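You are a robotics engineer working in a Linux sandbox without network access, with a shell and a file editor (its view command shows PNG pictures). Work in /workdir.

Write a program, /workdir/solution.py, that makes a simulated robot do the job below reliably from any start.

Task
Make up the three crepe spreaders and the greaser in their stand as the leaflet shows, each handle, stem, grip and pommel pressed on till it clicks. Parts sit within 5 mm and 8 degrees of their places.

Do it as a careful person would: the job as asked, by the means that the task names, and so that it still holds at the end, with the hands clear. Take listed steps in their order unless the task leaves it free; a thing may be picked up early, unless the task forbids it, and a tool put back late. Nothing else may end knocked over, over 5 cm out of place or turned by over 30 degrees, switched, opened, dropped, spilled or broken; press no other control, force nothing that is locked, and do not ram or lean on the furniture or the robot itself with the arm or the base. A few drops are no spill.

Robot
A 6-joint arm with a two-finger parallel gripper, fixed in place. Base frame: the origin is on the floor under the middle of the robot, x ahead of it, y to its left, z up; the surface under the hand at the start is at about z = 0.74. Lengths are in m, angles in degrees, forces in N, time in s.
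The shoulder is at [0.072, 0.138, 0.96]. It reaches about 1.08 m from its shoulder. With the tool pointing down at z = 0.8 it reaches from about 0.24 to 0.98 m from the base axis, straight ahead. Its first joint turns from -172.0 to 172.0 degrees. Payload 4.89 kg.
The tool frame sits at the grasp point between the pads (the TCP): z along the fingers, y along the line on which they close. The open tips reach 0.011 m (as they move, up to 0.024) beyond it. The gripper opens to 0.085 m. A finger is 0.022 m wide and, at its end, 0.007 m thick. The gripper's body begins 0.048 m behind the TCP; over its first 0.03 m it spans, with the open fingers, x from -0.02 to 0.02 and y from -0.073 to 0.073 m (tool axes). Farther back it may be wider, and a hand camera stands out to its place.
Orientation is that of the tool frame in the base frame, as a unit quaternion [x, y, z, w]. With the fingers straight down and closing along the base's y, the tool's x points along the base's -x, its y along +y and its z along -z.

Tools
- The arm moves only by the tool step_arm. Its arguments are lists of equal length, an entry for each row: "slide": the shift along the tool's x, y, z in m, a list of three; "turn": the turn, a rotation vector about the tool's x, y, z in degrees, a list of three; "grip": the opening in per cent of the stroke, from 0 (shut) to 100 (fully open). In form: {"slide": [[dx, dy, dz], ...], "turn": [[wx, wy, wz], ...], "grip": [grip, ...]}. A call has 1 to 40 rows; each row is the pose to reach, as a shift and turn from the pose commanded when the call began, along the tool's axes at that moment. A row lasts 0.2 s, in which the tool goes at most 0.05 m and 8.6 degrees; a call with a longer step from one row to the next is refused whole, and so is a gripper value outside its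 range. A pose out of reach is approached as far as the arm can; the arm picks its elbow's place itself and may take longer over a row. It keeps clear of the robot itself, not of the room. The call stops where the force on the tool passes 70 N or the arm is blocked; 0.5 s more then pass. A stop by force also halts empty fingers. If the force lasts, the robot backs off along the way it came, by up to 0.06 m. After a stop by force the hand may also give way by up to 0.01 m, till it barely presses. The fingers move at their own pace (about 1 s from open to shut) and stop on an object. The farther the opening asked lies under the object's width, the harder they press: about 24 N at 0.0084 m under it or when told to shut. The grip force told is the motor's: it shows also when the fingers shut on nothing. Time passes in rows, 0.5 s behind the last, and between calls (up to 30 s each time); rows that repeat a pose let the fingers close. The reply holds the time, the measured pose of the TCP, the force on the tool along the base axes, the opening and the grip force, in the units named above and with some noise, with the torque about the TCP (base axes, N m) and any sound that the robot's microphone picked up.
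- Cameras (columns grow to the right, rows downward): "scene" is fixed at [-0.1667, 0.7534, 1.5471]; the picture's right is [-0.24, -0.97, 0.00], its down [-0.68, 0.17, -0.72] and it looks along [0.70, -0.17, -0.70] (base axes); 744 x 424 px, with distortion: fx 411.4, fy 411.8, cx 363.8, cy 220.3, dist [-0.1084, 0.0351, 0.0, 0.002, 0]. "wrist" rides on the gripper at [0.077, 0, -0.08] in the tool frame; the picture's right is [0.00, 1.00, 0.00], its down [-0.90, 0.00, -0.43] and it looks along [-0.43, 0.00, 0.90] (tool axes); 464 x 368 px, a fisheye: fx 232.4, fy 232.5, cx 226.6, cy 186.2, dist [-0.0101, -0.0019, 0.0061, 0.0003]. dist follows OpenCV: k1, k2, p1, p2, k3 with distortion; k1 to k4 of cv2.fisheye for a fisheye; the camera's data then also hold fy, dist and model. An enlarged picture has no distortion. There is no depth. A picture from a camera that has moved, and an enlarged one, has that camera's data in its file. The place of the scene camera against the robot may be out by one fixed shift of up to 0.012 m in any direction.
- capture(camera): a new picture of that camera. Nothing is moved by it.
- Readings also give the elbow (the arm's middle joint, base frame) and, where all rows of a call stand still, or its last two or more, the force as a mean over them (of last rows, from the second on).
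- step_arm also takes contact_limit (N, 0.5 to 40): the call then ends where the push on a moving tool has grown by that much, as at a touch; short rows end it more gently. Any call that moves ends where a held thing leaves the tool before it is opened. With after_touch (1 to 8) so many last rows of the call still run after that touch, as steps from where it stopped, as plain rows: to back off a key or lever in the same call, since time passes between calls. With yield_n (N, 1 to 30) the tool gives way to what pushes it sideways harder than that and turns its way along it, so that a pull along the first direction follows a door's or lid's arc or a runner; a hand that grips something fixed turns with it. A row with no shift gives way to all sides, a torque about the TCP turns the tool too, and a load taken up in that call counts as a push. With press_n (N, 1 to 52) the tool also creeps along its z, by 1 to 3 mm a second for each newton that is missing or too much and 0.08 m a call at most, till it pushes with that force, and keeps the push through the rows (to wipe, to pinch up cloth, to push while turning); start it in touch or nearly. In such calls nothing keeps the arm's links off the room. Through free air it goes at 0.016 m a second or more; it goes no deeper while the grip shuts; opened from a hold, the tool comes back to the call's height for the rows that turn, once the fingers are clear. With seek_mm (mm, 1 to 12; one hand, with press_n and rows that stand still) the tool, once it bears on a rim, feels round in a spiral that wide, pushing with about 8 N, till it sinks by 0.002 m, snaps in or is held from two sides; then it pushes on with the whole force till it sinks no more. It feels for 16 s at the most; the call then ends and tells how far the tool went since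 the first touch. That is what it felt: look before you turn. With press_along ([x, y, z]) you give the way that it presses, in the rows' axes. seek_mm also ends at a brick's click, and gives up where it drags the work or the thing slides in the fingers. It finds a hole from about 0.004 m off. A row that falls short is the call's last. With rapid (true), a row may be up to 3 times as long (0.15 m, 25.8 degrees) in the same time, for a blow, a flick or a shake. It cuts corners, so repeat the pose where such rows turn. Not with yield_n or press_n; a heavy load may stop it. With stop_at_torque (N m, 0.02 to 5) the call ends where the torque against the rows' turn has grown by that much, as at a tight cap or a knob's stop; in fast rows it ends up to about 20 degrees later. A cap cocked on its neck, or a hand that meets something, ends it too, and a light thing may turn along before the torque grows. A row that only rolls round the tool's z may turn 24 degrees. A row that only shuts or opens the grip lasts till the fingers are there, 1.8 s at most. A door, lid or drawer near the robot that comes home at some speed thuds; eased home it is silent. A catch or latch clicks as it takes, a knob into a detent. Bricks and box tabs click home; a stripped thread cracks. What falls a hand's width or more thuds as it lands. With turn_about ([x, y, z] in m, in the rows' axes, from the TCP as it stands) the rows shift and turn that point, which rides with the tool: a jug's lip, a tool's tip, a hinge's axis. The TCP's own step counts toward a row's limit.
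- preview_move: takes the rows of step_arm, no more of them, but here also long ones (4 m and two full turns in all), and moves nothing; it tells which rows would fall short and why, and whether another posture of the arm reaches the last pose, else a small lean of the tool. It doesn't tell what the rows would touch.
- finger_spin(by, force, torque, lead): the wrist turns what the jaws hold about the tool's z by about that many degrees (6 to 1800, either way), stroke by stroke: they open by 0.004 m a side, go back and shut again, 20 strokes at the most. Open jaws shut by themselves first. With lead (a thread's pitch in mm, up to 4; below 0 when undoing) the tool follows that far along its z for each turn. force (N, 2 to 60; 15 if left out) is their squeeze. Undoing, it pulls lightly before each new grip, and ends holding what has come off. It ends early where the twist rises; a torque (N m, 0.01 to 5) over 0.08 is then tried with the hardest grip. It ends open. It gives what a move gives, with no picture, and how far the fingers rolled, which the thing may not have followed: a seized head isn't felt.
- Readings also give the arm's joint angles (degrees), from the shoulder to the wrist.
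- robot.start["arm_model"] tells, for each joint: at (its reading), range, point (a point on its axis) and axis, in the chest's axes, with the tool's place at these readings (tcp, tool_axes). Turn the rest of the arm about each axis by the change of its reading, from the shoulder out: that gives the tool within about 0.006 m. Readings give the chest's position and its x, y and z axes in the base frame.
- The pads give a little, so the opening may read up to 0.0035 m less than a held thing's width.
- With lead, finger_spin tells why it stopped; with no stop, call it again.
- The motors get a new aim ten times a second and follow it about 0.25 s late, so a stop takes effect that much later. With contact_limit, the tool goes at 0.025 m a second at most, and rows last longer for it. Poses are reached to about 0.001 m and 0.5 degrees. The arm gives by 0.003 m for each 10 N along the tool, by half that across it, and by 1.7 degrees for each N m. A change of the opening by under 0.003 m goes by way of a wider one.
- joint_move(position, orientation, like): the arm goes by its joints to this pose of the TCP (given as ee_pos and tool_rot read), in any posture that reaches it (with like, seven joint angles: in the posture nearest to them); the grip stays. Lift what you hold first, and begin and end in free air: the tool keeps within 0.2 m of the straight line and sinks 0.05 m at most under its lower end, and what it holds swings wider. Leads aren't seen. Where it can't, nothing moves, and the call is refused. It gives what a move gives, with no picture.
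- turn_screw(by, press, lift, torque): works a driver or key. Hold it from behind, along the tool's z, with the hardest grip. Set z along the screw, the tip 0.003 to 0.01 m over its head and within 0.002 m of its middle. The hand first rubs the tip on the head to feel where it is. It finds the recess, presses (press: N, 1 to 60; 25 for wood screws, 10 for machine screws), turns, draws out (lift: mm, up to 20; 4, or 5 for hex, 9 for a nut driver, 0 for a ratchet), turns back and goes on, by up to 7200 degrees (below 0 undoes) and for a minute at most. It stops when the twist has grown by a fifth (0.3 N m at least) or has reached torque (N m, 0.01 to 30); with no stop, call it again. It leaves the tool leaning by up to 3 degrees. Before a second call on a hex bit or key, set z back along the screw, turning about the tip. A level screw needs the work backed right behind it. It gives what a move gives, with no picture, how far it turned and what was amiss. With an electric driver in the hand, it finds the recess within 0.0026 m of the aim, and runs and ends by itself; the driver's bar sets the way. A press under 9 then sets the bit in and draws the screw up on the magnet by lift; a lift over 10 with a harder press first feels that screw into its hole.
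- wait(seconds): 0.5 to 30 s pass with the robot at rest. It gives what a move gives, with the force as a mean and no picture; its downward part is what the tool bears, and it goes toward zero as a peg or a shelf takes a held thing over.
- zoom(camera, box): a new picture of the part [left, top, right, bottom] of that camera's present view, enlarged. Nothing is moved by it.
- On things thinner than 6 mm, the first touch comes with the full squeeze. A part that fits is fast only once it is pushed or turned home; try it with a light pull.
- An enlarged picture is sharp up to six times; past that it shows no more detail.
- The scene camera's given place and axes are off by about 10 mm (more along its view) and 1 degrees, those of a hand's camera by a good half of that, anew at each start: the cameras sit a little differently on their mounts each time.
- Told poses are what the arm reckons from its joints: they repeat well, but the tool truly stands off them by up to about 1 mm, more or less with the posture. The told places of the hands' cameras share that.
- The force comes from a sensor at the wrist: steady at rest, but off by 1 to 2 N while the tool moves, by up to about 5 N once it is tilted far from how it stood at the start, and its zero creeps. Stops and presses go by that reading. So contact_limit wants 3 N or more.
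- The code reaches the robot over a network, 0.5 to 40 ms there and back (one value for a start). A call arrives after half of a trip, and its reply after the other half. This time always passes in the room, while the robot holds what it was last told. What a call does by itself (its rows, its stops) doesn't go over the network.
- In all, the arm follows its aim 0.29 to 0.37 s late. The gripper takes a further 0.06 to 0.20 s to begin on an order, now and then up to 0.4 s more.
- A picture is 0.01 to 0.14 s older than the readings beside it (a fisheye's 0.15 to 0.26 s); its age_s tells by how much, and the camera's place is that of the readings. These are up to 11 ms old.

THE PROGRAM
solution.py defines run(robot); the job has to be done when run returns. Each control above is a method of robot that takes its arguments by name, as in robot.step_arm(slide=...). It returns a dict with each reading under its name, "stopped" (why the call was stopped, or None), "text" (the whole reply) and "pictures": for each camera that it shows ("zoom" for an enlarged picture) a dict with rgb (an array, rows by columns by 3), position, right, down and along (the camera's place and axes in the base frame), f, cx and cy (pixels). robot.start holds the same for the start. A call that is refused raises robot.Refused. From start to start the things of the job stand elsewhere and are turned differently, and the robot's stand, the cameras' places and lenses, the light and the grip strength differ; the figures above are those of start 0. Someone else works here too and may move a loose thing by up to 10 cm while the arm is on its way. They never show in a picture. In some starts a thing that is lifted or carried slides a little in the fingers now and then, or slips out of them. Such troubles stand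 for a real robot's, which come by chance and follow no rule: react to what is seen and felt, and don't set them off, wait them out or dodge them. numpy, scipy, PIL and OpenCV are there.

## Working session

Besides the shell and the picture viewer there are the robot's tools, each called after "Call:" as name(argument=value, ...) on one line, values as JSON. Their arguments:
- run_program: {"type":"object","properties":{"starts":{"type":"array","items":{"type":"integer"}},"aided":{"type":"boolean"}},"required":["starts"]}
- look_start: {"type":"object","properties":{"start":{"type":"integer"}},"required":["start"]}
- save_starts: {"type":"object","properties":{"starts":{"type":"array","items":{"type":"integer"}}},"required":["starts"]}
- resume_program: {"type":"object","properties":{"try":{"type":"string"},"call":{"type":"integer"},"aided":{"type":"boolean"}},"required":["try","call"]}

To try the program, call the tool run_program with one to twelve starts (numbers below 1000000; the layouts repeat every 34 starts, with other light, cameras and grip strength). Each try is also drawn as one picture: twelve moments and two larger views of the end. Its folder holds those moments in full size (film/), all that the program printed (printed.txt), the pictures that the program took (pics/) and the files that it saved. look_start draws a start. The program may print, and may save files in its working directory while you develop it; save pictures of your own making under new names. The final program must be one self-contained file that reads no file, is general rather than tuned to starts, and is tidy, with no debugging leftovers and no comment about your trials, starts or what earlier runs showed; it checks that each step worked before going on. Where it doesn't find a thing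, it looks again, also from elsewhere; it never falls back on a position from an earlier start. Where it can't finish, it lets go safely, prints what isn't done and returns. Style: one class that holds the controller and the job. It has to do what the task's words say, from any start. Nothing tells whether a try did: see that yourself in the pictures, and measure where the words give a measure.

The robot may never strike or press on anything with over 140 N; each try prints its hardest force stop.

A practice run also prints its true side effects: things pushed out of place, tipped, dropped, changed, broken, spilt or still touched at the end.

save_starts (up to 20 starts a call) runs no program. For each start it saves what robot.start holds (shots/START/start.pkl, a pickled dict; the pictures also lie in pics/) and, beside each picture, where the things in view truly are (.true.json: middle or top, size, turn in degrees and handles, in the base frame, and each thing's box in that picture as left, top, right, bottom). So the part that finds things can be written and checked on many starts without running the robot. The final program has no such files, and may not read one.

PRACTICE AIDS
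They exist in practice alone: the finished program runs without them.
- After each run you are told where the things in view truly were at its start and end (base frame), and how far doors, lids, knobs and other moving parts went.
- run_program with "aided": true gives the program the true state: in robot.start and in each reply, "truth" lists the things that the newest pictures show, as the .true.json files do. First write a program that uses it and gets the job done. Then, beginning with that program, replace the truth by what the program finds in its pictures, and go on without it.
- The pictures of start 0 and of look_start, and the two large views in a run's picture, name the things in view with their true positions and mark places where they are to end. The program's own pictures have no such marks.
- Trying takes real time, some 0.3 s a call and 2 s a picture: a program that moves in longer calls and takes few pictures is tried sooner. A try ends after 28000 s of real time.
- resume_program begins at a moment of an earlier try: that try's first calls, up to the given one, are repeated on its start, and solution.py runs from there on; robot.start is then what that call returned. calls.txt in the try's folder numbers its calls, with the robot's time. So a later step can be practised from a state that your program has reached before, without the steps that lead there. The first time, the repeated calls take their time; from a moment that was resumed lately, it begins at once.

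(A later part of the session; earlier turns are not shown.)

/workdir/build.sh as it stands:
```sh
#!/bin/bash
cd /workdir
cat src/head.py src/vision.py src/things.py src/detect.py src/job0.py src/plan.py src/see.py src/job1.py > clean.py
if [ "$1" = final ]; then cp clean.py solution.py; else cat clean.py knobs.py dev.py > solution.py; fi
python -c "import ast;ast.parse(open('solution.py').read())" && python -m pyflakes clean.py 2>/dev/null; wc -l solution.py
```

```bash
cd /workdir && cat src/vision.py src/things.py
```

```text
# ---------------------------------------------------------------- shapes

def lathe(*rings):
    """A convex round body from (radius, height) rings in mm."""
    a = np.linspace(0, 2 * np.pi, 48, endpoint=False)
    cloud = np.concatenate([np.c_[r * np.cos(a), r * np.sin(a), np.full(len(a), z)] for r, z in rings])
    return NS(cloud=cloud * MM, round=True)


def brick(x, y, z, bevel=0.0):
    """A box from its three (low, high) spans in mm, with bevelled edges."""
    cloud = [[s[k] + (0 if axis == j else bevel * (1 - 2 * k)) for j, (s, k) in enumerate(zip((x, y, z), corner))]
             for corner in np.ndindex(2, 2, 2) for axis in range(3)]
    return NS(cloud=np.unique(cloud, axis=0) * MM, round=False)


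def frame(p=(0, 0, 0), R=None):
    T = np.eye(4)
    T[:3, 3] = p
    if R is not None:
        T[:3, :3] = R
    return T


def turn(axis, degrees):
    return Rot.from_rotvec(np.multiply.outer(np.radians(degrees), axis)).as_matrix()


SPINS = np.stack([frame(R=R) for R in turn(UP, np.arange(0, 360, 7.5))])


def carry(T, points):
    return points @ T[:3, :3].T + T[:3, 3]


def yaw_of(T):
    return np.degrees(np.arctan2(T[1, 0], T[0, 0]))


def lean_of(T):
    return np.degrees(np.arccos(np.clip(T[2, 2], -1, 1)))


def wrap(degrees):
    return (degrees + 180) % 360 - 180


def nudged(T, x, pivot):
    """T shifted by x[:3] and turned by the rotation vector x[3:] about the pivot."""
    R = Rot.from_rotvec(x[3:]).as_matrix()
    return frame(pivot + x[:3] - R @ pivot, R) @ T


def between(A, B, shares):
    """Poses on the straight way from A to B."""
    w = Rot.from_matrix(B[:3, :3] @ A[:3, :3].T).as_rotvec()
    return [nudged(A, np.r_[B[:3, 3] - A[:3, 3], w] * share, A[:3, 3]) for share in shares]


def apart(A, B):
    """The distance and the angle between two poses."""
    return np.linalg.norm(B[:3, 3] - A[:3, 3]), np.degrees(Rot.from_matrix(B[:3, :3] @ A[:3, :3].T).magnitude())


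def raised(T, height):
    return frame(UP * height) @ T


# ---------------------------------------------------------------- pictures

def tints(rgb):
    """Red over green, green over blue and brightness, all as logarithms."""
    log = np.log(np.asarray(rgb, np.float32) + 4)
    return np.stack([log[..., 0] - log[..., 1], log[..., 1] - log[..., 2], log.mean(-1)], -1)


def likeness(tint, colour):
    """How well tints, taken relative to the table top, match a colour: 0 to 1."""
    soft = np.array([0.05, 0.05, 0.2], np.float32)
    inside = [(np.minimum(tint - low, high - tint) / soft).min(-1)
              for low, high in np.array(COLOURS[colour], np.float32).transpose(0, 2, 1)]
    return np.clip(0.5 + np.max(inside, 0), 0, 1)


def place_of(picture):
    axes = np.c_[picture['right'], picture['down'], picture['along']]
    return frame(picture['position'], Rot.from_matrix(axes).as_matrix())


def project(view, points):
    q = (points - view.T[:3, 3]) @ view.T[:3, :3]
    x = q[..., :2] / np.maximum(q[..., 2:], 0.004)
    if view.dist is not None:
        r2 = np.minimum((x * x).sum(-1, keepdims=True), 1.6)
        x = x * (1 + view.dist[0] * r2 + view.dist[1] * r2 * r2)
    return x * view.f + view.centre


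def ground(view, pixel, z):
    """The point at height z that a pixel of an undistorted picture shows."""
    ray = view.T[:3, :3] @ np.r_[(np.asarray(pixel) - view.centre) / view.f, 1]
    return view.T[:3, 3] + ray * (z - view.T[2, 3]) / min(ray[2], -0.05)


def sample(image, uv):
    """Values of an image at pixel places of any shape; nought outside it."""
    flat = np.clip(uv.reshape(-1, 2), -9, 9999).astype(np.float32)
    rows = np.resize(flat, (max(1, -(-len(flat) // 512)), 512, 2))
    out = cv2.remap(image, rows, None, cv2.INTER_LINEAR)
    return out.reshape((-1,) + image.shape[2:])[:len(flat)].reshape(uv.shape[:-1] + image.shape[2:])


def paint(view, clouds, grow=0):
    """The mask of what convex clouds of points cover in a picture."""
    mask = np.zeros(view.rgb.shape[:2], np.uint8)
    for cloud in clouds:
        if ((cloud - view.T[:3, 3]) @ view.T[:3, 2]).max() > 0.01:
            corners = np.clip(project(view, cloud), -20000, 20000)
            cv2.fillConvexPoly(mask, cv2.convexHull(np.round(corners).astype(np.int32)), 1)
    if grow:
        kernel = np.ones((2 * abs(grow) + 1,) * 2, np.uint8)
        mask = cv2.dilate(mask, kernel) if grow > 0 else cv2.erode(mask, kernel)
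    return mask


def clouds_of(thing, T=None, floor=-np.inf):
    """The corners of a thing's convex pieces, as far as they stand out of what it is sunk in."""
    clouds = [carry(thing.T if T is None else T, body.cloud) for body in thing.bodies]
    return [np.maximum(cloud, [-np.inf, -np.inf, floor]) for cloud in clouds if cloud[:, 2].max() > floor + 0.001]


def outline(view, thing, T):
    """Points on a thing's outline and their outward normals in the picture."""
    clouds = clouds_of(thing, T)
    points, normals = [], []
    hulls = [cv2.convexHull(project(view, cloud).astype(np.float32), returnPoints=False)[:, 0] for cloud in clouds]
    for k, (cloud, hull) in enumerate(zip(clouds, hulls)):
        ring = cloud[np.r_[hull, hull[0]]]
        uv = project(view, ring)
        edge = np.diff(uv, axis=0)
        run = np.r_[0, np.cumsum(np.linalg.norm(edge, axis=1) + 1e-9)]
        at = np.linspace(0, run[-1], int(np.clip(run[-1] / 3, 24, 220)), endpoint=False)
        i = np.searchsorted(run, at, 'right') - 1
        share = ((at - run[i]) / (run[i + 1] - run[i]))[:, None]
        depth = np.maximum((ring - view.T[:3, 3]) @ view.T[:3, 2], 0.004)[:, None]
        share = share * depth[i] / (share * depth[i] + (1 - share) * depth[i + 1])
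        point = ring[i] * (1 - share) + ring[i + 1] * share
        normal = edge[i, ::-1] * [1, -1] / (run[i + 1] - run[i])[:, None]
        spot = project(view, point)
        normal *= np.sign(((spot - uv.mean(0)) * normal).sum(1))[:, None]
        free = sample(paint(view, clouds[:k] + clouds[k + 1:], 2), spot) == 0
        points.append(point[free])
        normals.append(normal[free])
    return np.concatenate(points), np.concatenate(normals)


def rims(view, T):
    """Points on the edges of the stand's top, their normals, and which lie on its outer edge."""
    rows = []
    for x, y, w, l in [(x, SEAT_Y, 0.0096, l / 2 + 0.0009) for x, l in SLOTS] + [(0, 0, 0.15, 0.11)]:
        outer = w > 0.1
        for s in (-1, 1):
            rows += [(x + s * w, y + t, s, 0, outer) for t in np.linspace(0.003 - l, l - 0.003, 30)]
            rows += [(x + t, y + s * l, 0, s, outer) for t in np.linspace(0.003 - w, w - 0.003, 30 if outer else 8)]
    for a in np.linspace(0, 2 * np.pi, 48, endpoint=False):
        rows.append((WELL_X + 0.0285 * np.cos(a), SEAT_Y + 0.0285 * np.sin(a), np.cos(a), np.sin(a), False))
    rows = np.array(rows, float)
    points = carry(T, np.c_[rows[:, :2], np.full(len(rows), STAND_TOP)])
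    out = rows[:, 2:4] @ T[:3, :2].T
    spot = project(view, points)
    along = project(view, points + 1e-4 * np.cross(UP, out)) - spot
    normals = along[:, ::-1] * [1, -1] / (np.linalg.norm(along, axis=1)[:, None] + 1e-12)
    normals *= np.sign(((project(view, points + 1e-4 * out) - spot) * normals).sum(1))[:, None]
    outer = rows[:, 4] > 0
    keep = ~outer | (((view.T[:3, 3] - points) * out).sum(1) < -0.005)
    return points[keep], normals[keep], outer[keep]


def brow(view, thing, T):
    """Points on the near edge of a handle's top, and their normals in the picture, which point across that top."""
    eye = carry(np.linalg.inv(T), view.T[:3, 3]) - UP * thing.height
    count = 13 if eye[2] > 0.3 * np.linalg.norm(eye) else 0
    out = turn(UP, np.degrees(np.arctan2(eye[1], eye[0])) + np.linspace(-50, 50, 13))[:count, :, 0]
    points = carry(T, out * 0.0053 + UP * thing.height)
    along = project(view, points + 1e-4 * np.cross(UP, out) @ T[:3, :3].T) - project(view, points)
    return points, along[:, ::-1] * [1, -1] / np.linalg.norm(along, axis=1)[:, None]


def edges(view, thing, T, reach, hidden, floor=-np.inf):
    """Where a picture shows a thing's edges, searched within reach (m) of where T puts them."""
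    if thing.kind == 'stand':
        points, normals, outer = rims(view, T)
    else:
        points, normals = outline(view, thing, T)
        count = len(points)
        if thing.kind == 'handle':
            points, normals = (np.concatenate(pair) for pair in zip((points, normals), brow(view, thing, T)))
        outer = np.arange(len(points)) < count
    spot = project(view, points)
    far = np.linalg.norm(points - view.T[:3, 3], axis=1)
    framed = (spot.min(1) > 5) & (spot < np.subtract(hidden.shape[::-1], 6)).all(1)
    keep = framed & (points[:, 2] > floor) & (sample(1 - hidden, spot) > 0)
    points, normals, outer, spot, far = (a[keep] for a in (points, normals, outer, spot, far))
    if not len(points):
        return NS(points=points, normals=normals, at=spot, good=outer)
    scale = view.f / np.median(far)
    span = float(np.clip(reach * scale, 2.5, 90))
    deep = int(np.clip((0.009 if thing.colour == 'black' else 0.005) * scale, 6, 90))
    steps = np.arange(-span - deep / 2, span + 3.01, 0.5)
    line = spot[:, None] + normals[:, None] * steps[:, None]
    side = (normals[:, ::-1] * [1, -1])[:, None]
    rgb = sum(sample(view.rgb, line + side * k) for k in (-1.2, 0, 1.2)) / 3
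    slope = gaussian_filter1d(np.sqrt(rgb + 4), 1.6, axis=1, order=1) * 2
    tint = tints(gaussian_filter1d(rgb, 1.6, axis=1)) - view.table
    if thing.kind == 'stand':
        score = np.where(outer[:, None], slope[..., 0] + slope[..., 2] - 2 * slope[..., 1], slope.mean(-1) * 1.7)
    else:
        like = likeness(tint, thing.colour)
        within = np.max([np.roll(like, k, 1) for k in np.linspace(4, deep, 5).astype(int)], 0)
        beyond = np.roll(like, -5, 1)
        score = np.linalg.norm(slope, axis=-1) * within * np.where(outer[:, None], 1 - 0.85 * beyond, beyond)
        if thing.colour == 'black':
            score *= np.where(slope.sum(-1) > 0, 1, 0.3)
    score[:, :deep] = score[:, -5:] = 0
    score *= sample(1 - hidden, line)
    i = np.clip((score / (1 + (steps / span) ** 2)).argmax(1), 5, len(steps) - 6)
    row = np.arange(len(i))
    sharp = score if thing.kind == 'stand' else np.linalg.norm(slope, axis=-1)
    i = i - 2 + np.stack([sharp[row, i + k] for k in range(-2, 3)]).argmax(0)
    a, b, c = (sharp[row, i + k] for k in (-1, 0, 1))
    offset = steps[i] + np.clip(0.25 * (a - c) / np.minimum(a - 2 * b + c, -1e-6), -0.5, 0.5)
    good = (score.max(1) > 0.12) & (b >= np.maximum(a, c))
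    return NS(points=points, normals=normals, at=spot + normals * offset[:, None], good=good)


def fit(sights, thing, T, slack, reach, floor=-np.inf, about=None):
    """Fits a thing's pose to its edges in some sights: each a picture and the pieces that hide things in it.

    slack tells how far it may be from T: three shifts (m) and three turns (degrees) in the frame about.
    Returns the pose, the share of the visible edge that bears it out, and the length of that edge in points.
    """
    about = frame(carry(T, thing.middle)) if about is None else about
    basis = np.kron(np.eye(2), about[:3, :3]) * np.r_[slack[:3], np.radians(slack[3:])]
    pivot = about[:3, 3]
    views, hidden = zip(*[(view, view.hand | paint(view, covers, 3)) for view, covers in sights])
    x, pose, share, count = np.zeros(6), T, 0.0, 0
    for span in [reach * 0.55 ** k for k in range(12) if reach * 0.55 ** k > 0.0007] + [0.0007] * 2:
        found = [edges(view, thing, pose, span, mask, floor) for view, mask in zip(views, hidden)]
        count = sum(len(e.good) for e in found)
        if sum(e.good.sum() for e in found) < 8:
            return NS(T=pose, share=0.0, count=count)
        local = [carry(np.linalg.inv(pose), e.points[e.good]) for e in found]

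        def misfit(x):
            moved = nudged(T, basis @ x, pivot)
            return np.concatenate([((project(view, carry(moved, p)) - e.at[e.good]) * e.normals[e.good]).sum(1)
                                   for view, p, e in zip(views, local, found)])

        scale = max(0.8, 0.35 * span * views[0].f / np.linalg.norm(pivot - views[0].T[:3, 3]))
        r = misfit(x)
        J = np.stack([misfit(x + 1e-3 * e) - r for e in np.eye(6)], 1) / 1e-3
        step = np.zeros(6)
        for _ in range(6):
            weight = 1 / (1 + ((r + J @ step) / scale) ** 2) ** 1.5 / (2 * scale) ** 2
            step = -np.linalg.solve((J.T * weight) @ J + np.eye(6), (J.T * weight) @ r + x)
        x = x + step
        pose = nudged(T, basis @ x, pivot)
        share = float((abs(misfit(x)) < 2 * scale).sum() / count)
    return NS(T=pose, share=share, count=count)


# ---------------------------------------------------------------- the things of the job

def new_thing(name, kind, colour, bodies, hole=None, **more):
    """A thing made of convex bodies; hole is the height and radius of a bore in one of its ends."""
    cloud = np.concatenate([body.cloud for body in bodies])
    size = np.cbrt(sum(np.ptp(body.cloud, axis=0).prod() for body in bodies))
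    return NS(name=name, kind=kind, colour=colour, bodies=bodies, hole=hole, cloud=cloud, size=size,
              middle=(cloud.min(0) + cloud.max(0)) / 2, height=cloud[:, 2].max(), round=bodies[0].round,
              T=None, on=None, home=False, last_seen=None, last_axis=UP, doubts=0, **more)


def new_part(name, kind, colour, bodies, base, seat, depth, width, holds, rests, hole=None):
    """A part that goes depth into or over its base, to the pose seat in the base's frame.

    It is gripped across its width, at one of the heights in holds, and stays on a table in the attitudes in rests.
    """
    part = new_thing(name, kind, colour, bodies, hole, base=base, seat=seat, depth=depth, width=width, rests=rests,
                     clicks=kind not in ('bar', 'puck'), misses=0)
    part.grasps = grasps_of(part, holds)
    return part


def new_fixtures():
    stand = new_thing('stand', 'stand', 'stand', [brick((-150, 150), (-110, 110), (0, 32))])
    rack = new_thing('rack', 'rack', 'wood', [brick((-120, 120), (-32, 32), (0, 36))])
    card = NS(cloud=np.array([[x, y, z] for x in (-210, 210) for y, z in ((-96.5, 0), (37.5, 265))]) * MM, round=False)
    return stand, rack, new_thing('leaflet', 'leaflet', 'pale', [card])


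def new_parts(stand):
    """The parts, in the order of the leaflet's steps."""
    bars, handles, grips = [], [], []
    any_way = list(turn(Y, [0, 90, 180]))
    for (x, length), size, colour, tall in zip(SLOTS, ('short', 'medium', 'long'), ('red', 'green', 'blue'),
                                               (124, 149, 174)):
        block = [brick((-length / 2 / MM, length / 2 / MM), (-9, 9), (0, 40), 1.1)]
        bars.append(new_part(f'{size} bar', 'bar', 'wood', block, stand, frame([x, SEAT_Y, SLOT_FLOOR], turn(UP, 90)),
                             0.018, 0.018, [0.036, 0.039, 0.02], any_way + [turn(X, 90)], (0.04, 0.005)))
        dowel = [lathe((5.5, 14), (6.5, 15), (6.5, tall - 1.2), (5.3, tall)), lathe((3.8, 0), (4.8, 1), (4.8, 14))]
        handles.append(new_part(f'{size} handle', 'handle', 'wood', dowel, bars[-1], frame([0, 0, 0.026]),
                                0.014, 0.013, np.r_[tall - 20, tall - 12, tall - 45:8:-16] * MM, [turn(Y, 90)]))
        cap = [lathe((10.4, 0), (11.5, 2), (11.5, 29.7), (9.5, 33.5))]
        grips.append(new_part(f'{colour} grip', 'grip', colour, cap, handles[-1], frame([0, 0, (tall - 26) * MM]),
                              0.026, 0.023, [0.021, 0.025, 0.012], any_way, (0.0, 0.0065)))
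    felt = [lathe((26.3, 0), (27.5, 1.2), (27.5, 26.8), (26.3, 28))]
    puck = new_part('felt puck', 'puck', 'pale', felt, stand, frame([WELL_X, SEAT_Y, WELL_FLOOR]),
                    0.011, 0.055, [0.028, 0.022, 0.014, 0.006, 0.0], any_way, (0.028, 0.005))
    pin = [lathe((25.4, 16), (26, 16.6), (26, 18.5), (25.4, 19.1)), lathe((6, 19), (6, 73), (5, 74)),
           lathe((3.5, 0), (4.5, 1), (4.5, 16))]
    stem = new_part('greaser stem', 'stem', 'steel', pin, puck, frame([0, 0, 0.012]),
                    0.016, 0.012, [0.056, 0.066, 0.044], turn(Y, [36, 110]))
    knob = [lathe((10, 5), (15.6, 13.7), (17, 24), (12, 32.7)), lathe((10, 0), (10, 5))]
    pommel = new_part('black pommel', 'pommel', 'black', knob, stem, frame([0, 0, 0.058]),
                      0.016, 0.033, [0.023, 0.012], turn(Y, [0, 68, 95, 180]))
    return bars[::-1] + handles[::-1] + grips[::-1] + [puck, stem, pommel]


def rack_seats(part):
    """The poses in the rack's frame at which a part may stand in it."""
    if part.kind == 'handle':
        return [frame([x, 0, RACK_FLOOR]) for x in RACK_HOLES]
    return [frame([RACK_STEM, 0, RACK_STEM_FLOOR])] if part.kind == 'stem' else []


def resting(thing, R, point):
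    """The pose of a thing that is turned by R and rests on a level surface, its middle over a point of it."""
    return frame(np.r_[(point - R @ thing.middle)[:2], point[2] - (thing.cloud @ R[2]).min()], R)


def upended(thing, T):
    """The pose T with a thing turned end over end in its place."""
    return T @ nudged(np.eye(4), np.r_[0, 0, 0, X * np.pi], thing.middle)


def squared(thing, R):
    """An attitude rid of a round thing's spin, and set level if it is nearly so."""
    if thing.round:
        R = R @ turn(UP, np.degrees(np.arctan2(R[2, 1], R[2, 0])))
    up = R @ np.where(abs(R[2]) < 0.09, 0, R[2])
    return Rot.from_rotvec(np.cross(up, UP) / np.linalg.norm(up)).as_matrix() @ R


def grasps_of(part, holds):
    """The ways to grip a part, cheapest first: the tool's pose in the part's frame, the width, and a cost."""
    grasps = []

    def add(point, R, width, cost):
        grasps.append(NS(G=frame(point, R) @ frame([0, 0, PAD_DEPTH - tip_reach(width)]), width=width, cost=cost))

    shifts = (0,) if part.round else (0, -0.02, 0.02, -0.04, 0.04)
    for tilt in TILTS:
        R, cost = tool_axes(0, tilt), abs(tilt) / 12 + 0.2 * (tilt < 0)
        cos, sin = abs(R[2, 2]), abs(R[0, 2])
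        for rank, height in enumerate(holds):
            for shift in shifts:
                add([shift, 0, height], R, part.width, cost + min(0.5 * rank ** 2, rank + 1) + abs(shift) * 40)
            # A thin part that lies flat has to be taken with the very tips.
            short = PAD_DEPTH * sin + PAD_HALF * cos + 0.002 - part.width / 2
            if part.round and short > 0 and sin > 0.45:
                add([-np.sign(tilt) * short, 0, height], R, part.width, cost + min(0.5 * rank ** 2, rank + 1) + 4)
        # Between two bars, only the upper end of a grip is to be had.
        if part.kind == 'grip' and cos > 0.8:
            add(part.middle - UP * np.sign(R[2, 2]) * (part.height / 2 + 0.004), R, part.width, cost + 6)
        # A low part that lies on its side can be taken across its height.
        if part.height < 0.05 and abs(tilt) < 65:
            short = PAD_DEPTH * cos + PAD_HALF * sin + 0.003 - part.width / 2
            for side, shift in product((90, -90), shifts):
                point = part.middle + turn(X, side) @ [shift, 0, short]
                add(point, turn(X, side) @ R, part.height, cost + abs(shift) * 40 + 4)
    return sorted(grasps, key=lambda grasp: grasp.cost)


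def mouth_of(part):
    """Points round the place where a part enters its base, in the frame of the seated part."""
    if part.kind == 'bar':
        half = part.bodies[0].cloud[:, 0].max()
        return np.array([[x, y, part.depth] for x in np.linspace(-half, half, 7) for y in (-0.01, 0.01)])
    radius = 0.028 if part.kind in ('puck', 'stem') else 0.008
    return turn(UP, np.arange(0, 360, 30))[:, :, 0] * radius + UP * part.depth


def squashed(part, hold, width):
    """A part as it looks between the fingers, which squash felt."""
    if part.kind != 'puck':
        return part
    across, squash = hold[1, :3], max(0.0, 1 - (width + 0.0005) / part.width)
    cloud = part.cloud - squash * np.outer((part.cloud - part.middle) @ across, across)
    return NS(**{**vars(part), 'bodies': [NS(cloud=cloud, round=True)]})


def solids_of(thing, T):
    """A thing as boxes with rounded upright edges: (pose, half sizes, radius). The leaflet brings the wall along."""
    if thing.kind == 'leaflet':
        return [(T @ frame([0, -0.0295, 0.1325], turn(X, -26.8)), np.array([0.213, 0.003, 0.151]), 0.0),
                (T @ frame([0, 0.04, 0.09]), np.array([0.213, 0.06, 0.09]), 0.0),
                (T @ frame([0, 0.3, 0.5]), np.array([0.45, 0.19, 0.5]), 0.0)]
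    solids = []
    for body in thing.bodies:
        low, high = body.cloud.min(0), body.cloud.max(0)
        half = (high - low) / 2
        solids.append((T @ frame((low + high) / 2), half * UP if body.round else half, half[0] * body.round))
    return solids


def gap_to(solids, centres, radii):
    """The least gap between each set of balls and the solids."""
    gap = np.full(centres.shape[:-2], 1.0)
    for T, half, radius in solids:
        q = abs((centres - T[:3, 3]) @ T[:3, :3]) - half
        flat = np.hypot(np.maximum(q[..., 0], 0), np.maximum(q[..., 1], 0)) - radius
        gap = np.minimum(gap, (np.hypot(np.maximum(flat, 0), np.maximum(q[..., 2], 0)) - radii).min(-1))
    return gap


def balls_of(thing):
    """Balls (x, y, z, radius) that fill a part."""
    balls = []
    for T, half, radius in solids_of(thing, np.eye(4)):
        half = half + [radius, radius, 0]
        r = max(half.min(), 0.006)
        spans = [np.linspace(r - h, h - r, int(np.ceil((h - r) / r)) + 1) if h > r else [0] for h in half]
        spots = np.stack(np.meshgrid(*spans), -1).reshape(-1, 3)
        if radius:
            spots[:, :2] *= np.minimum(1, (radius - r) / (np.hypot(*spots[:, :2].T) + 1e-9)).clip(0)[:, None]
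        balls.append(np.c_[carry(T, spots), np.full(len(spots), r)])
    return np.concatenate(balls)


# ---------------------------------------------------------------- the hand

def tip_reach(opening):
    """How far the finger tips stand beyond the tool's origin."""
    return 0.024 - 0.0572 + np.sqrt(0.0572 ** 2 - (opening / 2 - 0.0058) ** 2)


def hand_balls(opening, tip):
    """Balls (x, y, z, radius) round the hand and its camera, in the tool frame; the radii include a margin."""
    y, knee, heel = opening / 2, 0.056 + opening * 0.085, -0.06 - opening * 0.2
    finger = [(0.009, y + 0.004, tip - 0.002, 0.004), (0.008, y + 0.009, tip - 0.007, 0.0055)]
    finger += [(0.005, y + 0.006, tip - k, 0.008) for k in (0.008, 0.018, 0.028)]
    finger += [(0.009, y + 0.009, tip - 0.047, 0.013), (0.005, y + 0.024, tip - 0.047, 0.014),
               (0.005, (y + 0.024 + knee) / 2, (tip - 0.047 + heel) / 2, 0.015), (0.005, knee, heel, 0.017),
               (0.007, y / 2 + 0.013, tip / 2 - 0.066, 0.018), (0.003, 0.045, -0.09, 0.022),
               (0.002, 0.013, -0.07, 0.024)]
    balls = [(sx * x, sy * y, z, r) for x, y, z, r in finger for sx in (-1, 1) for sy in (-1, 1)]
    balls += [(0.083, 0, -0.092, 0.029), (0.052, 0, -0.105, 0.02)] + [(-0.042, 0, z, 0.027) for z in (-0.094, -0.112)]
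    balls += [(0, 0, z, 0.048) for z in np.arange(-0.105, -0.28, -0.028)]
    return np.array(balls)


def hand_clouds(opening):
    """Convex pieces of the hand that hide things from its camera."""
    y, tip, knee, heel = opening / 2, tip_reach(opening), 0.056 + opening * 0.085, -0.06 - opening * 0.2
    pieces = [[(0.011, y, tip), (0.011, y + 0.008, tip), (0.011, y, tip - 0.038), (0.011, y + 0.014, tip - 0.038)],
              [(0.0135, y + 0.006, tip - 0.042), (0.0135, y + 0.031, tip - 0.042), (0.0135, knee + 0.008, heel + 0.004),
               (0.0135, knee, heel - 0.01)],
              [(0.0195, y + 0.001, tip - 0.046), (0.0195, y + 0.012, tip - 0.041), (0.0195, y + 0.018, tip - 0.05),
               (0.0195, 0.005, -0.085), (0.0195, 0.022, -0.085)],
              [(0.017, 0, -0.06), (0.017, 0.03, -0.06), (0.036, 0, -0.085), (0.036, 0.045, -0.085)]]
    return [np.array([(sx * x, sy * y, z) for x, y, z in piece for sx in (-1, 1)])
            for piece in pieces for sy in (-1, 1)]


def tool_axes(heading, tilt=0.0):
    """The tool's axes with its camera looking along heading and its fingers leaning that way by tilt."""
    return turn(UP, heading) @ turn(Y, 180 - tilt)
```

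```bash
cd /workdir && cat src/detect.py src/plan.py
```

```text
# ---------------------------------------------------------------- finding things from scratch

def table_tint(rgb):
    """The tints of the table top, which fills more of the picture than anything else so red."""
    tint = tints(cv2.GaussianBlur(rgb, (0, 0), 1.2)).reshape(-1, 3)
    red = tint[(tint[:, 0] > 0.22) & (tint[:, 0] - tint[:, 1] > 0.17) & (tint[:, 2] > 3.4)]
    return np.median(red, 0) if len(red) > 0.03 * len(tint) else None


def colour_map(view, colour):
    if view.tint is None:
        view.tint = tints(cv2.GaussianBlur(view.rgb, (0, 0), 0.8)) - view.table
    return likeness(view.tint, colour)


def plan_of(view, image, centre, radius, cell, heights, unknown=0.0):
    """The ground plan round centre of what an image marks at all the given heights."""
    axis = np.arange(-int(radius / cell), int(radius / cell) + 1) * cell
    x, y = np.meshgrid(centre[0] + axis, centre[1] + axis)
    marked = np.where(view.hand > 0, np.float32(0), image - np.float32(unknown))
    spots = [project(view, np.stack([x, y, np.full_like(x, z)], -1)) for z in heights]
    return np.min([sample(marked, uv) + np.float32(unknown) for uv in spots], 0)


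def scan(plans, centre, cell, size, angles, score):
    """Slides and turns a pattern over ground plans; gives the best score, place and angle.

    score gets a function mean(plan, x0, x1, y0, y1) of boxes that lie within size of the pattern's middle.
    """
    half, pad = len(plans[0]) // 2, int(size / cell) + 2
    n = 2 * half + 1
    best = (-np.inf, None, None)
    for angle in angles:
        R = turn(UP, angle)[:2, :2]
        M = np.c_[R, half - R @ [half + pad, half + pad]]
        sums = [cv2.integral(cv2.warpAffine(plan, M, (n + 2 * pad,) * 2, flags=cv2.INTER_LINEAR | cv2.WARP_INVERSE_MAP),
                             sdepth=cv2.CV_32F) for plan in plans]

        def mean(k, *box):
            x0, x1, y0, y1 = (int(np.floor(v / cell + 1)) + pad for v in box)
            part = [sums[k][y:y + n, x:x + n] for y in (y0, y1) for x in (x0, x1)]
            return (part[0] - part[1] - part[2] + part[3]) / ((x1 - x0) * (y1 - y0))

        values = score(mean)
        row, column = np.unravel_index(values.argmax(), values.shape)
        if values[row, column] > best[0]:
            best = (float(values[row, column]), centre[:2] + R @ [column - half, row - half] * cell, angle)
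    return best


def ring(mean, k, x, y, width):
    """The means over the four strips that border a box with the half sizes x and y."""
    return (mean(k, x, x + width, -y, y), mean(k, -x - width, -x, -y, y),
            mean(k, -x, x, y, y + width), mean(k, -x, x, -y - width, -y))


def spot_stand(view, centre, radius, table_z):
    """Roughly where the stand is: a brown slab with table top round it."""
    plans = [plan_of(view, colour_map(view, colour), centre, radius, 0.01, [table_z + 0.016])
             for colour in ('stand', 'table')]
    value, place, angle = scan(plans, centre, 0.01, 0.22, range(0, 180, 10), lambda mean: (
        mean(0, -0.14, 0.14, -0.1, 0.1) + sum(ring(mean, 1, 0.17, 0.13, 0.03)) / 4))
    return frame([*place, table_z], turn(UP, angle)) if value > 1.1 else None


def match_stand(view, centre, radius, table_z, angles):
    """The stand's pose by the pattern of its dark slots."""
    top = [table_z + STAND_TOP]
    slab = plan_of(view, colour_map(view, 'stand'), centre, radius + 0.19, 0.003, top, 0.5)
    shade = view.tint[..., 2]
    dark = np.clip(cv2.morphologyEx(shade, cv2.MORPH_BLACKHAT, np.ones((int(view.f / 9) | 1,) * 2)) * 2, 0, 1)
    plans = [slab, plan_of(view, dark, centre, radius + 0.19, 0.003, top)]

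    def score(mean):
        total = mean(0, -0.145, 0.145, -0.105, 0.105) - sum(ring(mean, 0, 0.155, 0.115, 0.015)) / 8
        for x, length in SLOTS:
            span = SEAT_Y - length / 2, SEAT_Y + length / 2
            total = total + (mean(1, x - 0.009, x + 0.009, *span) - mean(1, x + 0.012, x + 0.03, *span) / 2
                             - mean(1, x - 0.03, x - 0.012, *span) / 2) / 3
        return total

    value, place, angle = scan(plans, centre, 0.003, 0.18, angles, score)
    return frame([*place, table_z], turn(UP, angle)) if value > 0.9 else None


def match_leaflet(view, centre, radius, table_z, facing):
    """The leaflet's pose by its lower edge, which faces the robot."""
    plans = [plan_of(view, colour_map(view, colour), centre, radius, 0.005, [table_z]) for colour in ('pale', 'table')]
    value, place, angle = scan(plans, centre, 0.005, 0.27, facing - 90 + np.arange(-60, 61, 3), lambda mean: (
        np.minimum(mean(0, -0.2, 0, 0.003, 0.018), mean(0, 0, 0.2, 0.003, 0.018)) - mean(0, -0.2, 0.2, -0.02, -0.004)
        + (mean(1, 0.22, 0.26, -0.005, 0.012) + mean(1, -0.26, -0.22, -0.005, 0.012)) / 2))
    return frame([*place, table_z], turn(UP, angle)) @ frame([0, 0.0965, 0]) if value > 0.8 else None


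def blobs(mask, least=12):
    count, labels, stats, middles = cv2.connectedComponentsWithStats(mask.astype(np.uint8))
    return [NS(middle=middles[k], area=stats[k, 4], mask=labels == k) for k in range(1, count) if stats[k, 4] >= least]


def match_box(view, image, thing, centre, radius, floor):
    """The pose near centre at which an upright box best fills a marked patch of the picture, or None."""
    x, y, height = thing.cloud.max(0)
    plans = [plan_of(view, image, centre, radius + x, 0.002, floor + np.array([0.003, height - 0.003]), 0.5)]

    def score(mean):
        around = ring(mean, 0, x + 0.004, y + 0.003, 0.008)
        return (np.minimum(mean(0, -x, 0, -y, y), mean(0, 0, x, -y, y))
                - np.maximum(around[0], around[1]) - (around[2] + around[3]) / 2)

    value, place, angle = scan(plans, centre, 0.002, x + 0.02, np.arange(0, 180, 3), score)
    return frame([*place, floor], turn(UP, angle)) if value > 0.3 else None


def agreement(view, thing, T, covers=(), floor=-np.inf):
    """How fully a thing's colour fills its outline, less how far it spills over; and how much of it shows."""
    clouds = clouds_of(thing, T, floor)
    shape = paint(view, clouds)
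    free = (view.hand | paint(view, covers, 1)) == 0
    areas = [cv2.contourArea(cv2.convexHull(project(view, cloud).astype(np.float32))) for cloud in clouds]
    shown = min(1.0, (shape * free).sum() / max([1, *areas]))
    if shown < 0.05:
        return 0.0, 0.0
    like = colour_map(view, thing.colour)
    wide = int(np.clip(np.sqrt(shape.sum()) / 6, 4, 20))
    border = (paint(view, clouds, wide) > paint(view, clouds, wide // 2)) & free
    return float(like[(shape > 0) & free].mean() - (like[border].mean() if border.any() else 0)), float(shown)


def hollow(view, thing, T, covers):
    """Whether a thing's hole shows where T puts it: from -1 (no) to 1 (yes), and 0 if it cannot be seen from here."""
    if thing.hole is None:
        return 0.0
    height, radius = thing.hole
    # The puck's hole goes right through it.
    if thing.kind == 'puck' and T[:3, 2] @ (view.T[:3, 3] - T[:3, 3]) < 0:
        T = upended(thing, T)
    sight = carry(np.linalg.inv(T), view.T[:3, 3]) - UP * height
    rings = np.multiply.outer([0.25, 0.6, 1.5], turn(UP, np.arange(0, 360, 20))[:, :, 0]) * radius
    spots = project(view, carry(T, rings + UP * height))
    free = sample(1 - (view.hand | paint(view, covers)), spots).mean()
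    if sight[2] * (1 if height else -1) < 0.3 * np.linalg.norm(sight) or free < 0.8:
        return 0.0
    shade = sample(view.tint, spots)[..., 2]
    return float(np.clip((np.median(shade[2]) - np.percentile(shade[:2], 30) - 0.25) / 0.15, -1, 1))


def face_radius(view, puck):
    """The radius of the flat face that a puck turns up, inside its bevel; None if it does not show well."""
    T = puck.T if puck.T[2, 2] > 0 else upended(puck, puck.T)
    sight = carry(np.linalg.inv(T), view.T[:3, 3]) - UP * puck.height
    radii = np.arange(0.022, 0.029, 0.0001)
    rings = np.multiply.outer(radii, turn(UP, np.arange(0, 360, 2))[:, :, 0]).reshape(len(radii), -1, 5, 3)
    spots = project(view, carry(T, rings + UP * puck.height))
    slope = abs(gaussian_filter1d(tints(sample(view.rgb, spots))[..., 2].mean(2), 2.5, axis=0, order=1))
    peaks = slope[1:-1] > np.maximum(np.maximum(slope[:-2], slope[2:]), 0.003)
    seen = (sample(1 - view.hand, spots).all((0, 2)) & peaks.any(0)).reshape(2, -1).all(0)
    if seen.sum() < 6 or sight[2] < 0.7 * np.linalg.norm(sight):
        return None
    return np.percentile(radii[1:-1][peaks.argmax(0)].reshape(2, -1).mean(0)[seen], 35)


def skin_of(thing, count, rng):
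    """Points spread evenly over a thing's surface, as seen from its middle, and the normals there."""
    corners = np.concatenate([body.cloud[ConvexHull(body.cloud).simplices] for body in thing.bodies])
    normals = np.cross(corners[:, 1] - corners[:, 0], corners[:, 2] - corners[:, 0])
    areas = np.linalg.norm(normals, axis=1)
    k = np.searchsorted(np.cumsum(areas), (np.arange(count) + 0.5) / count * areas.sum())
    points = (corners[k] * rng.dirichlet([1, 1, 1], count)[..., None]).sum(1)
    return points - thing.middle, normals[k] / areas[k, None]


def match_solid(sights, thing, centre, radius, floor):
    """Poses of any attitude at which a thing best fills the marked patches of several pictures, best first.

    Each sight is a picture, the patches in it, and a mask of what may hide things.
    """
    rng = np.random.default_rng(0)
    gains = []
    for view, patches, hidden in sights:
        outside = cv2.distanceTransform((patches < 0.5).astype(np.uint8), cv2.DIST_L2, 3)
        far = np.log1p(outside * np.linalg.norm(centre - view.T[:3, 3]) / view.f / 0.003)
        gains.append(np.maximum(2 * patches - 1 - 0.4 * far, hidden - 1.0).astype(np.float32) + 0.5)
    points, normals = skin_of(thing, 250, rng)
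    count = 240
    R = Rot.from_quat(rng.normal(size=(count, 4))).as_matrix()
    p = centre + rng.uniform(-1, 1, (count, 3)) * [radius, radius, 0.03] + UP * 0.03
    for spread in np.geomspace(1, 0.03, 36):
        noise = rng.normal(size=(8, len(p), 6)) * spread * rng.uniform(0, 1, (8, len(p), 1))
        noise[0] = 0
        turned = Rot.from_rotvec(noise[..., 3:].reshape(-1, 3)).as_matrix().reshape(8, -1, 3, 3) @ R
        shifted = p + noise[..., :3] * 0.04
        clouds = points @ turned.swapaxes(2, 3) + shifted[..., None, :]
        low, astray = clouds[..., 2].min(-1) - floor, np.linalg.norm((shifted - centre)[..., :2], axis=-1) - radius
        value = 100 * np.minimum(low + 0.001, 0) - 20 * (np.maximum(low - 0.06, 0) + np.maximum(astray - 0.06, 0))
        for (view, _, _), gain in zip(sights, gains):
            way = centre - view.T[:3, 3]
            facing = abs(way / np.linalg.norm(way) @ turned @ normals.T)
            value += ((sample(gain, project(view, clouds)) - 0.5) * facing).mean(-1)
        keep = np.argsort(-value.max(0))[:max(40, int(count * spread ** 0.6))]
        R, p = (values[value.argmax(0)[keep], keep] for values in (turned, shifted))
    poses = []
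    for attitude, place in zip(R, p):
        if all(abs(attitude[:, 2] @ T[:3, 2]) < 0.9 for T in poses):
            poses.append(frame(place - attitude @ thing.middle, attitude))
    return poses[:3]


    # ------------------------------------------------------------ the arm's reach and room

    def measure_arm(self):
        start = self.robot.start
        model = start['arm_model']
        points, side = np.array(model['point']), np.array(model['axis'][1])
        across = (points - points[0]) @ side
        flat = points - np.outer(across, side)
        return NS(pivot=points[0] + start['chest position'], upper=np.linalg.norm(flat[3] - flat[1]),
                  fore=np.linalg.norm(flat[4] - flat[3]), upper_side=across[1], fore_side=across[3],
                  wrist_side=across[5], wrist=0.1, tool=np.linalg.norm(points[6] - model['tcp']) + 0.1,
                  roll=model['range'][6][1] - 6)

    def posture(self, p, z):
        """The arm's joints for tool places p and tool axes z; excess is how far they lie out of reach."""
        arm = self.arm
        wrist = p - arm.tool * z
        rel = wrist - arm.pivot
        pan = np.arctan2(rel[:, 1], rel[:, 0]) - np.arcsin(np.minimum(1, arm.wrist_side / np.hypot(*rel[:, :2].T)))
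        out = np.stack([np.cos(pan), np.sin(pan), 0 * pan], 1)
        side = np.cross(UP, out)
        fore_axis = np.cross(z, side)
        swing = np.linalg.norm(fore_axis, axis=1)
        fore_axis /= swing[:, None] + 1e-9
        knuckle = wrist - arm.wrist * fore_axis
        r, h = ((knuckle - arm.pivot) * out).sum(1), knuckle[:, 2] - arm.pivot[2]
        longest = (arm.upper + arm.fore) * np.cos(np.radians(LEAST_BEND / 2))
        bend = np.arccos(np.clip((r * r + h * h - arm.upper ** 2 - arm.fore ** 2) / (2 * arm.upper * arm.fore), -1, 1))
        lift = np.arctan2(r, h) - np.arctan2(arm.fore * np.sin(bend), arm.upper + arm.fore * np.cos(bend))
        elbow = arm.pivot + arm.upper * (np.sin(lift)[:, None] * out + np.cos(lift)[:, None] * UP)
        return NS(out=out, side=side, fore_axis=fore_axis, wrist=wrist, knuckle=knuckle, elbow=elbow,
                  excess=r - np.sqrt(np.maximum(longest ** 2 - h * h, 0)), cramped=(r < 0.2) | (swing < 0.35))

    def roll_of(self, poses, joints):
        x, z = poses[:, :3, 0], poses[:, :3, 2]
        return np.degrees(np.arctan2((np.cross(x, joints.fore_axis) * z).sum(1), -(joints.fore_axis * x).sum(1)))

    def room(self, poses, balls, solids, strict=True):
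        """For each tool pose the gap that hand and arm leave to the table and the solids; -1 if out of reach."""
        arm = self.arm
        j = self.posture(poses[:, :3, 3], poses[:, :3, 2])
        ok = (j.excess < 0.0005) & ~j.cramped & (abs(self.roll_of(poses, j)) < arm.roll) if strict else j.excess < 0.003
        hand = np.einsum('nij,kj->nki', poses[ok, :3, :3], balls[:, :3]) + poses[ok, None, :3, 3]
        wrist, knuckle, elbow, side, axis = (a[ok, None] for a in (j.wrist, j.knuckle, j.elbow, j.side, j.fore_axis))
        fore_end = knuckle + (arm.fore_side - arm.wrist_side) * side
        links = [(wrist, knuckle - 0.025 * axis, 5, 0.053), (knuckle, fore_end - 0.015 * side, 6, 0.053),
                 (fore_end, elbow + arm.fore_side * side, 12, 0.056), (elbow, elbow + 0.15 * side, 4, 0.075),
                 (elbow + arm.upper_side * side, arm.pivot + arm.upper_side * side, 10, 0.066)]
        limbs = np.concatenate([a + (b - a) * np.linspace(0, 1, n)[:, None] for a, b, n, _ in links], 1)
        centres = np.concatenate([hand, limbs], 1)
        radii = np.concatenate([balls[:, 3]] + [np.full(n, r) for _, _, n, r in links])
        gap = np.full(len(poses), -1.0)
        gap[ok] = np.min([gap_to(solids, centres, radii), gap_to(self.unexplored, hand, balls[:, 3]),
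                          (centres[..., 2] - radii).min(-1) - self.table_z], 0)
        return gap

    def solids(self, moved=None):
        """All that stands on the table, with the things in moved at other poses."""
        poses = [(thing, (moved or {}).get(thing.name, thing.T)) for thing in self.things if thing is not self.held]
        return [solid for thing, T in poses if T is not None for solid in solids_of(thing, T)]

    # ------------------------------------------------------------ choosing grasps

    def seat_of(self, part):
        """Where a part belongs; it stands square to the stand however its base is seen to lean."""
        seat = part.base.T @ part.seat
        return frame(seat[:3, 3], turn(UP, yaw_of(seat)))

    def stance(self, part, T, G, width, solids, daring=0.0, spare=FINGER_GAP):
        """The best tool pose that holds a part at T with the grasp G, and what it costs (None: there is none).

        daring is how far the margin round the hand may be cut into, spare how much wider than the part it opens.
        """
        poses = T @ SPINS[::1 if part.round else len(SPINS) // 2] @ G
        slant = abs(poses[:, 2, 1])
        poses = poses[(poses[:, 2, 2] < -0.35) & (slant < min(slant.min() + 0.1, 0.75))]
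        balls = hand_balls(width + spare, tip_reach(width))
        gap = np.ones(len(poses))
        for rise in np.linspace(0, HOVER, 4):
            if len(poses):
                gap = np.minimum(gap, self.room(raised(poses, rise), balls, solids))
                poses, gap = poses[gap > -daring], gap[gap > -daring]
        if not len(poses):
            return None, np.inf
        wide = self.room(poses, balls[balls[:, 3] > 0.01], solids)
        joints = self.posture(poses[:, :3, 3], poses[:, :3, 2])
        cost = (np.maximum(0.015 - wide, 0) * 120 - np.minimum(gap, 0) * 1000 + abs(poses[:, 2, 1]) * 10
                + np.maximum(joints.excess + 0.012, 0) * 50 + abs(self.roll_of(poses, joints)) / 300
                + np.maximum(poses[:, 2, 2] + 0.7, 0) * 12)
        return poses[cost.argmin()], cost.min()

    def plan_move(self, part, start, goal, daring, limit=np.inf):
        """The cheapest grasp under the cost limit that serves at the start and at the goal (if given); or None."""
        spares = (FINGER_GAP / 2 if daring else FINGER_GAP, FINGER_GAP)
        ends = [(T, spare, self.solids({part.name: T}), self.stances.setdefault((T.tobytes(), daring, spare), {}))
                for T, spare in zip((start, goal), spares) if T is not None]
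        best = None
        for k, grasp in enumerate(part.grasps):
            if grasp.cost >= limit:
                break
            cost, poses = grasp.cost, []
            for T, spare, solids, known in ends:
                if cost < limit:
                    if k not in known:
                        known[k] = self.stance(part, T, grasp.G, grasp.width, solids, daring, spare)
                    poses.append(known[k][0])
                    cost += known[k][1]
            if cost < limit:
                best = NS(pick=poses[0], width=grasp.width, opening=grasp.width + spares[0], cost=cost, daring=daring)
                limit = cost
        return best
```

```bash
cd /workdir && ./build.sh final && awk 'length>120' solution.py; grep -n -i -E "dev|debug|truth|pickle|open\(|trial|start [0-9]" solution.py; grep -c "^class " solution.py; cp solution.py tmp/final_v24.py; md5sum solution.py
```

```text
1971 solution.py
1
2a92b54e8eaf2bb121433df4de49f865  solution.py
```

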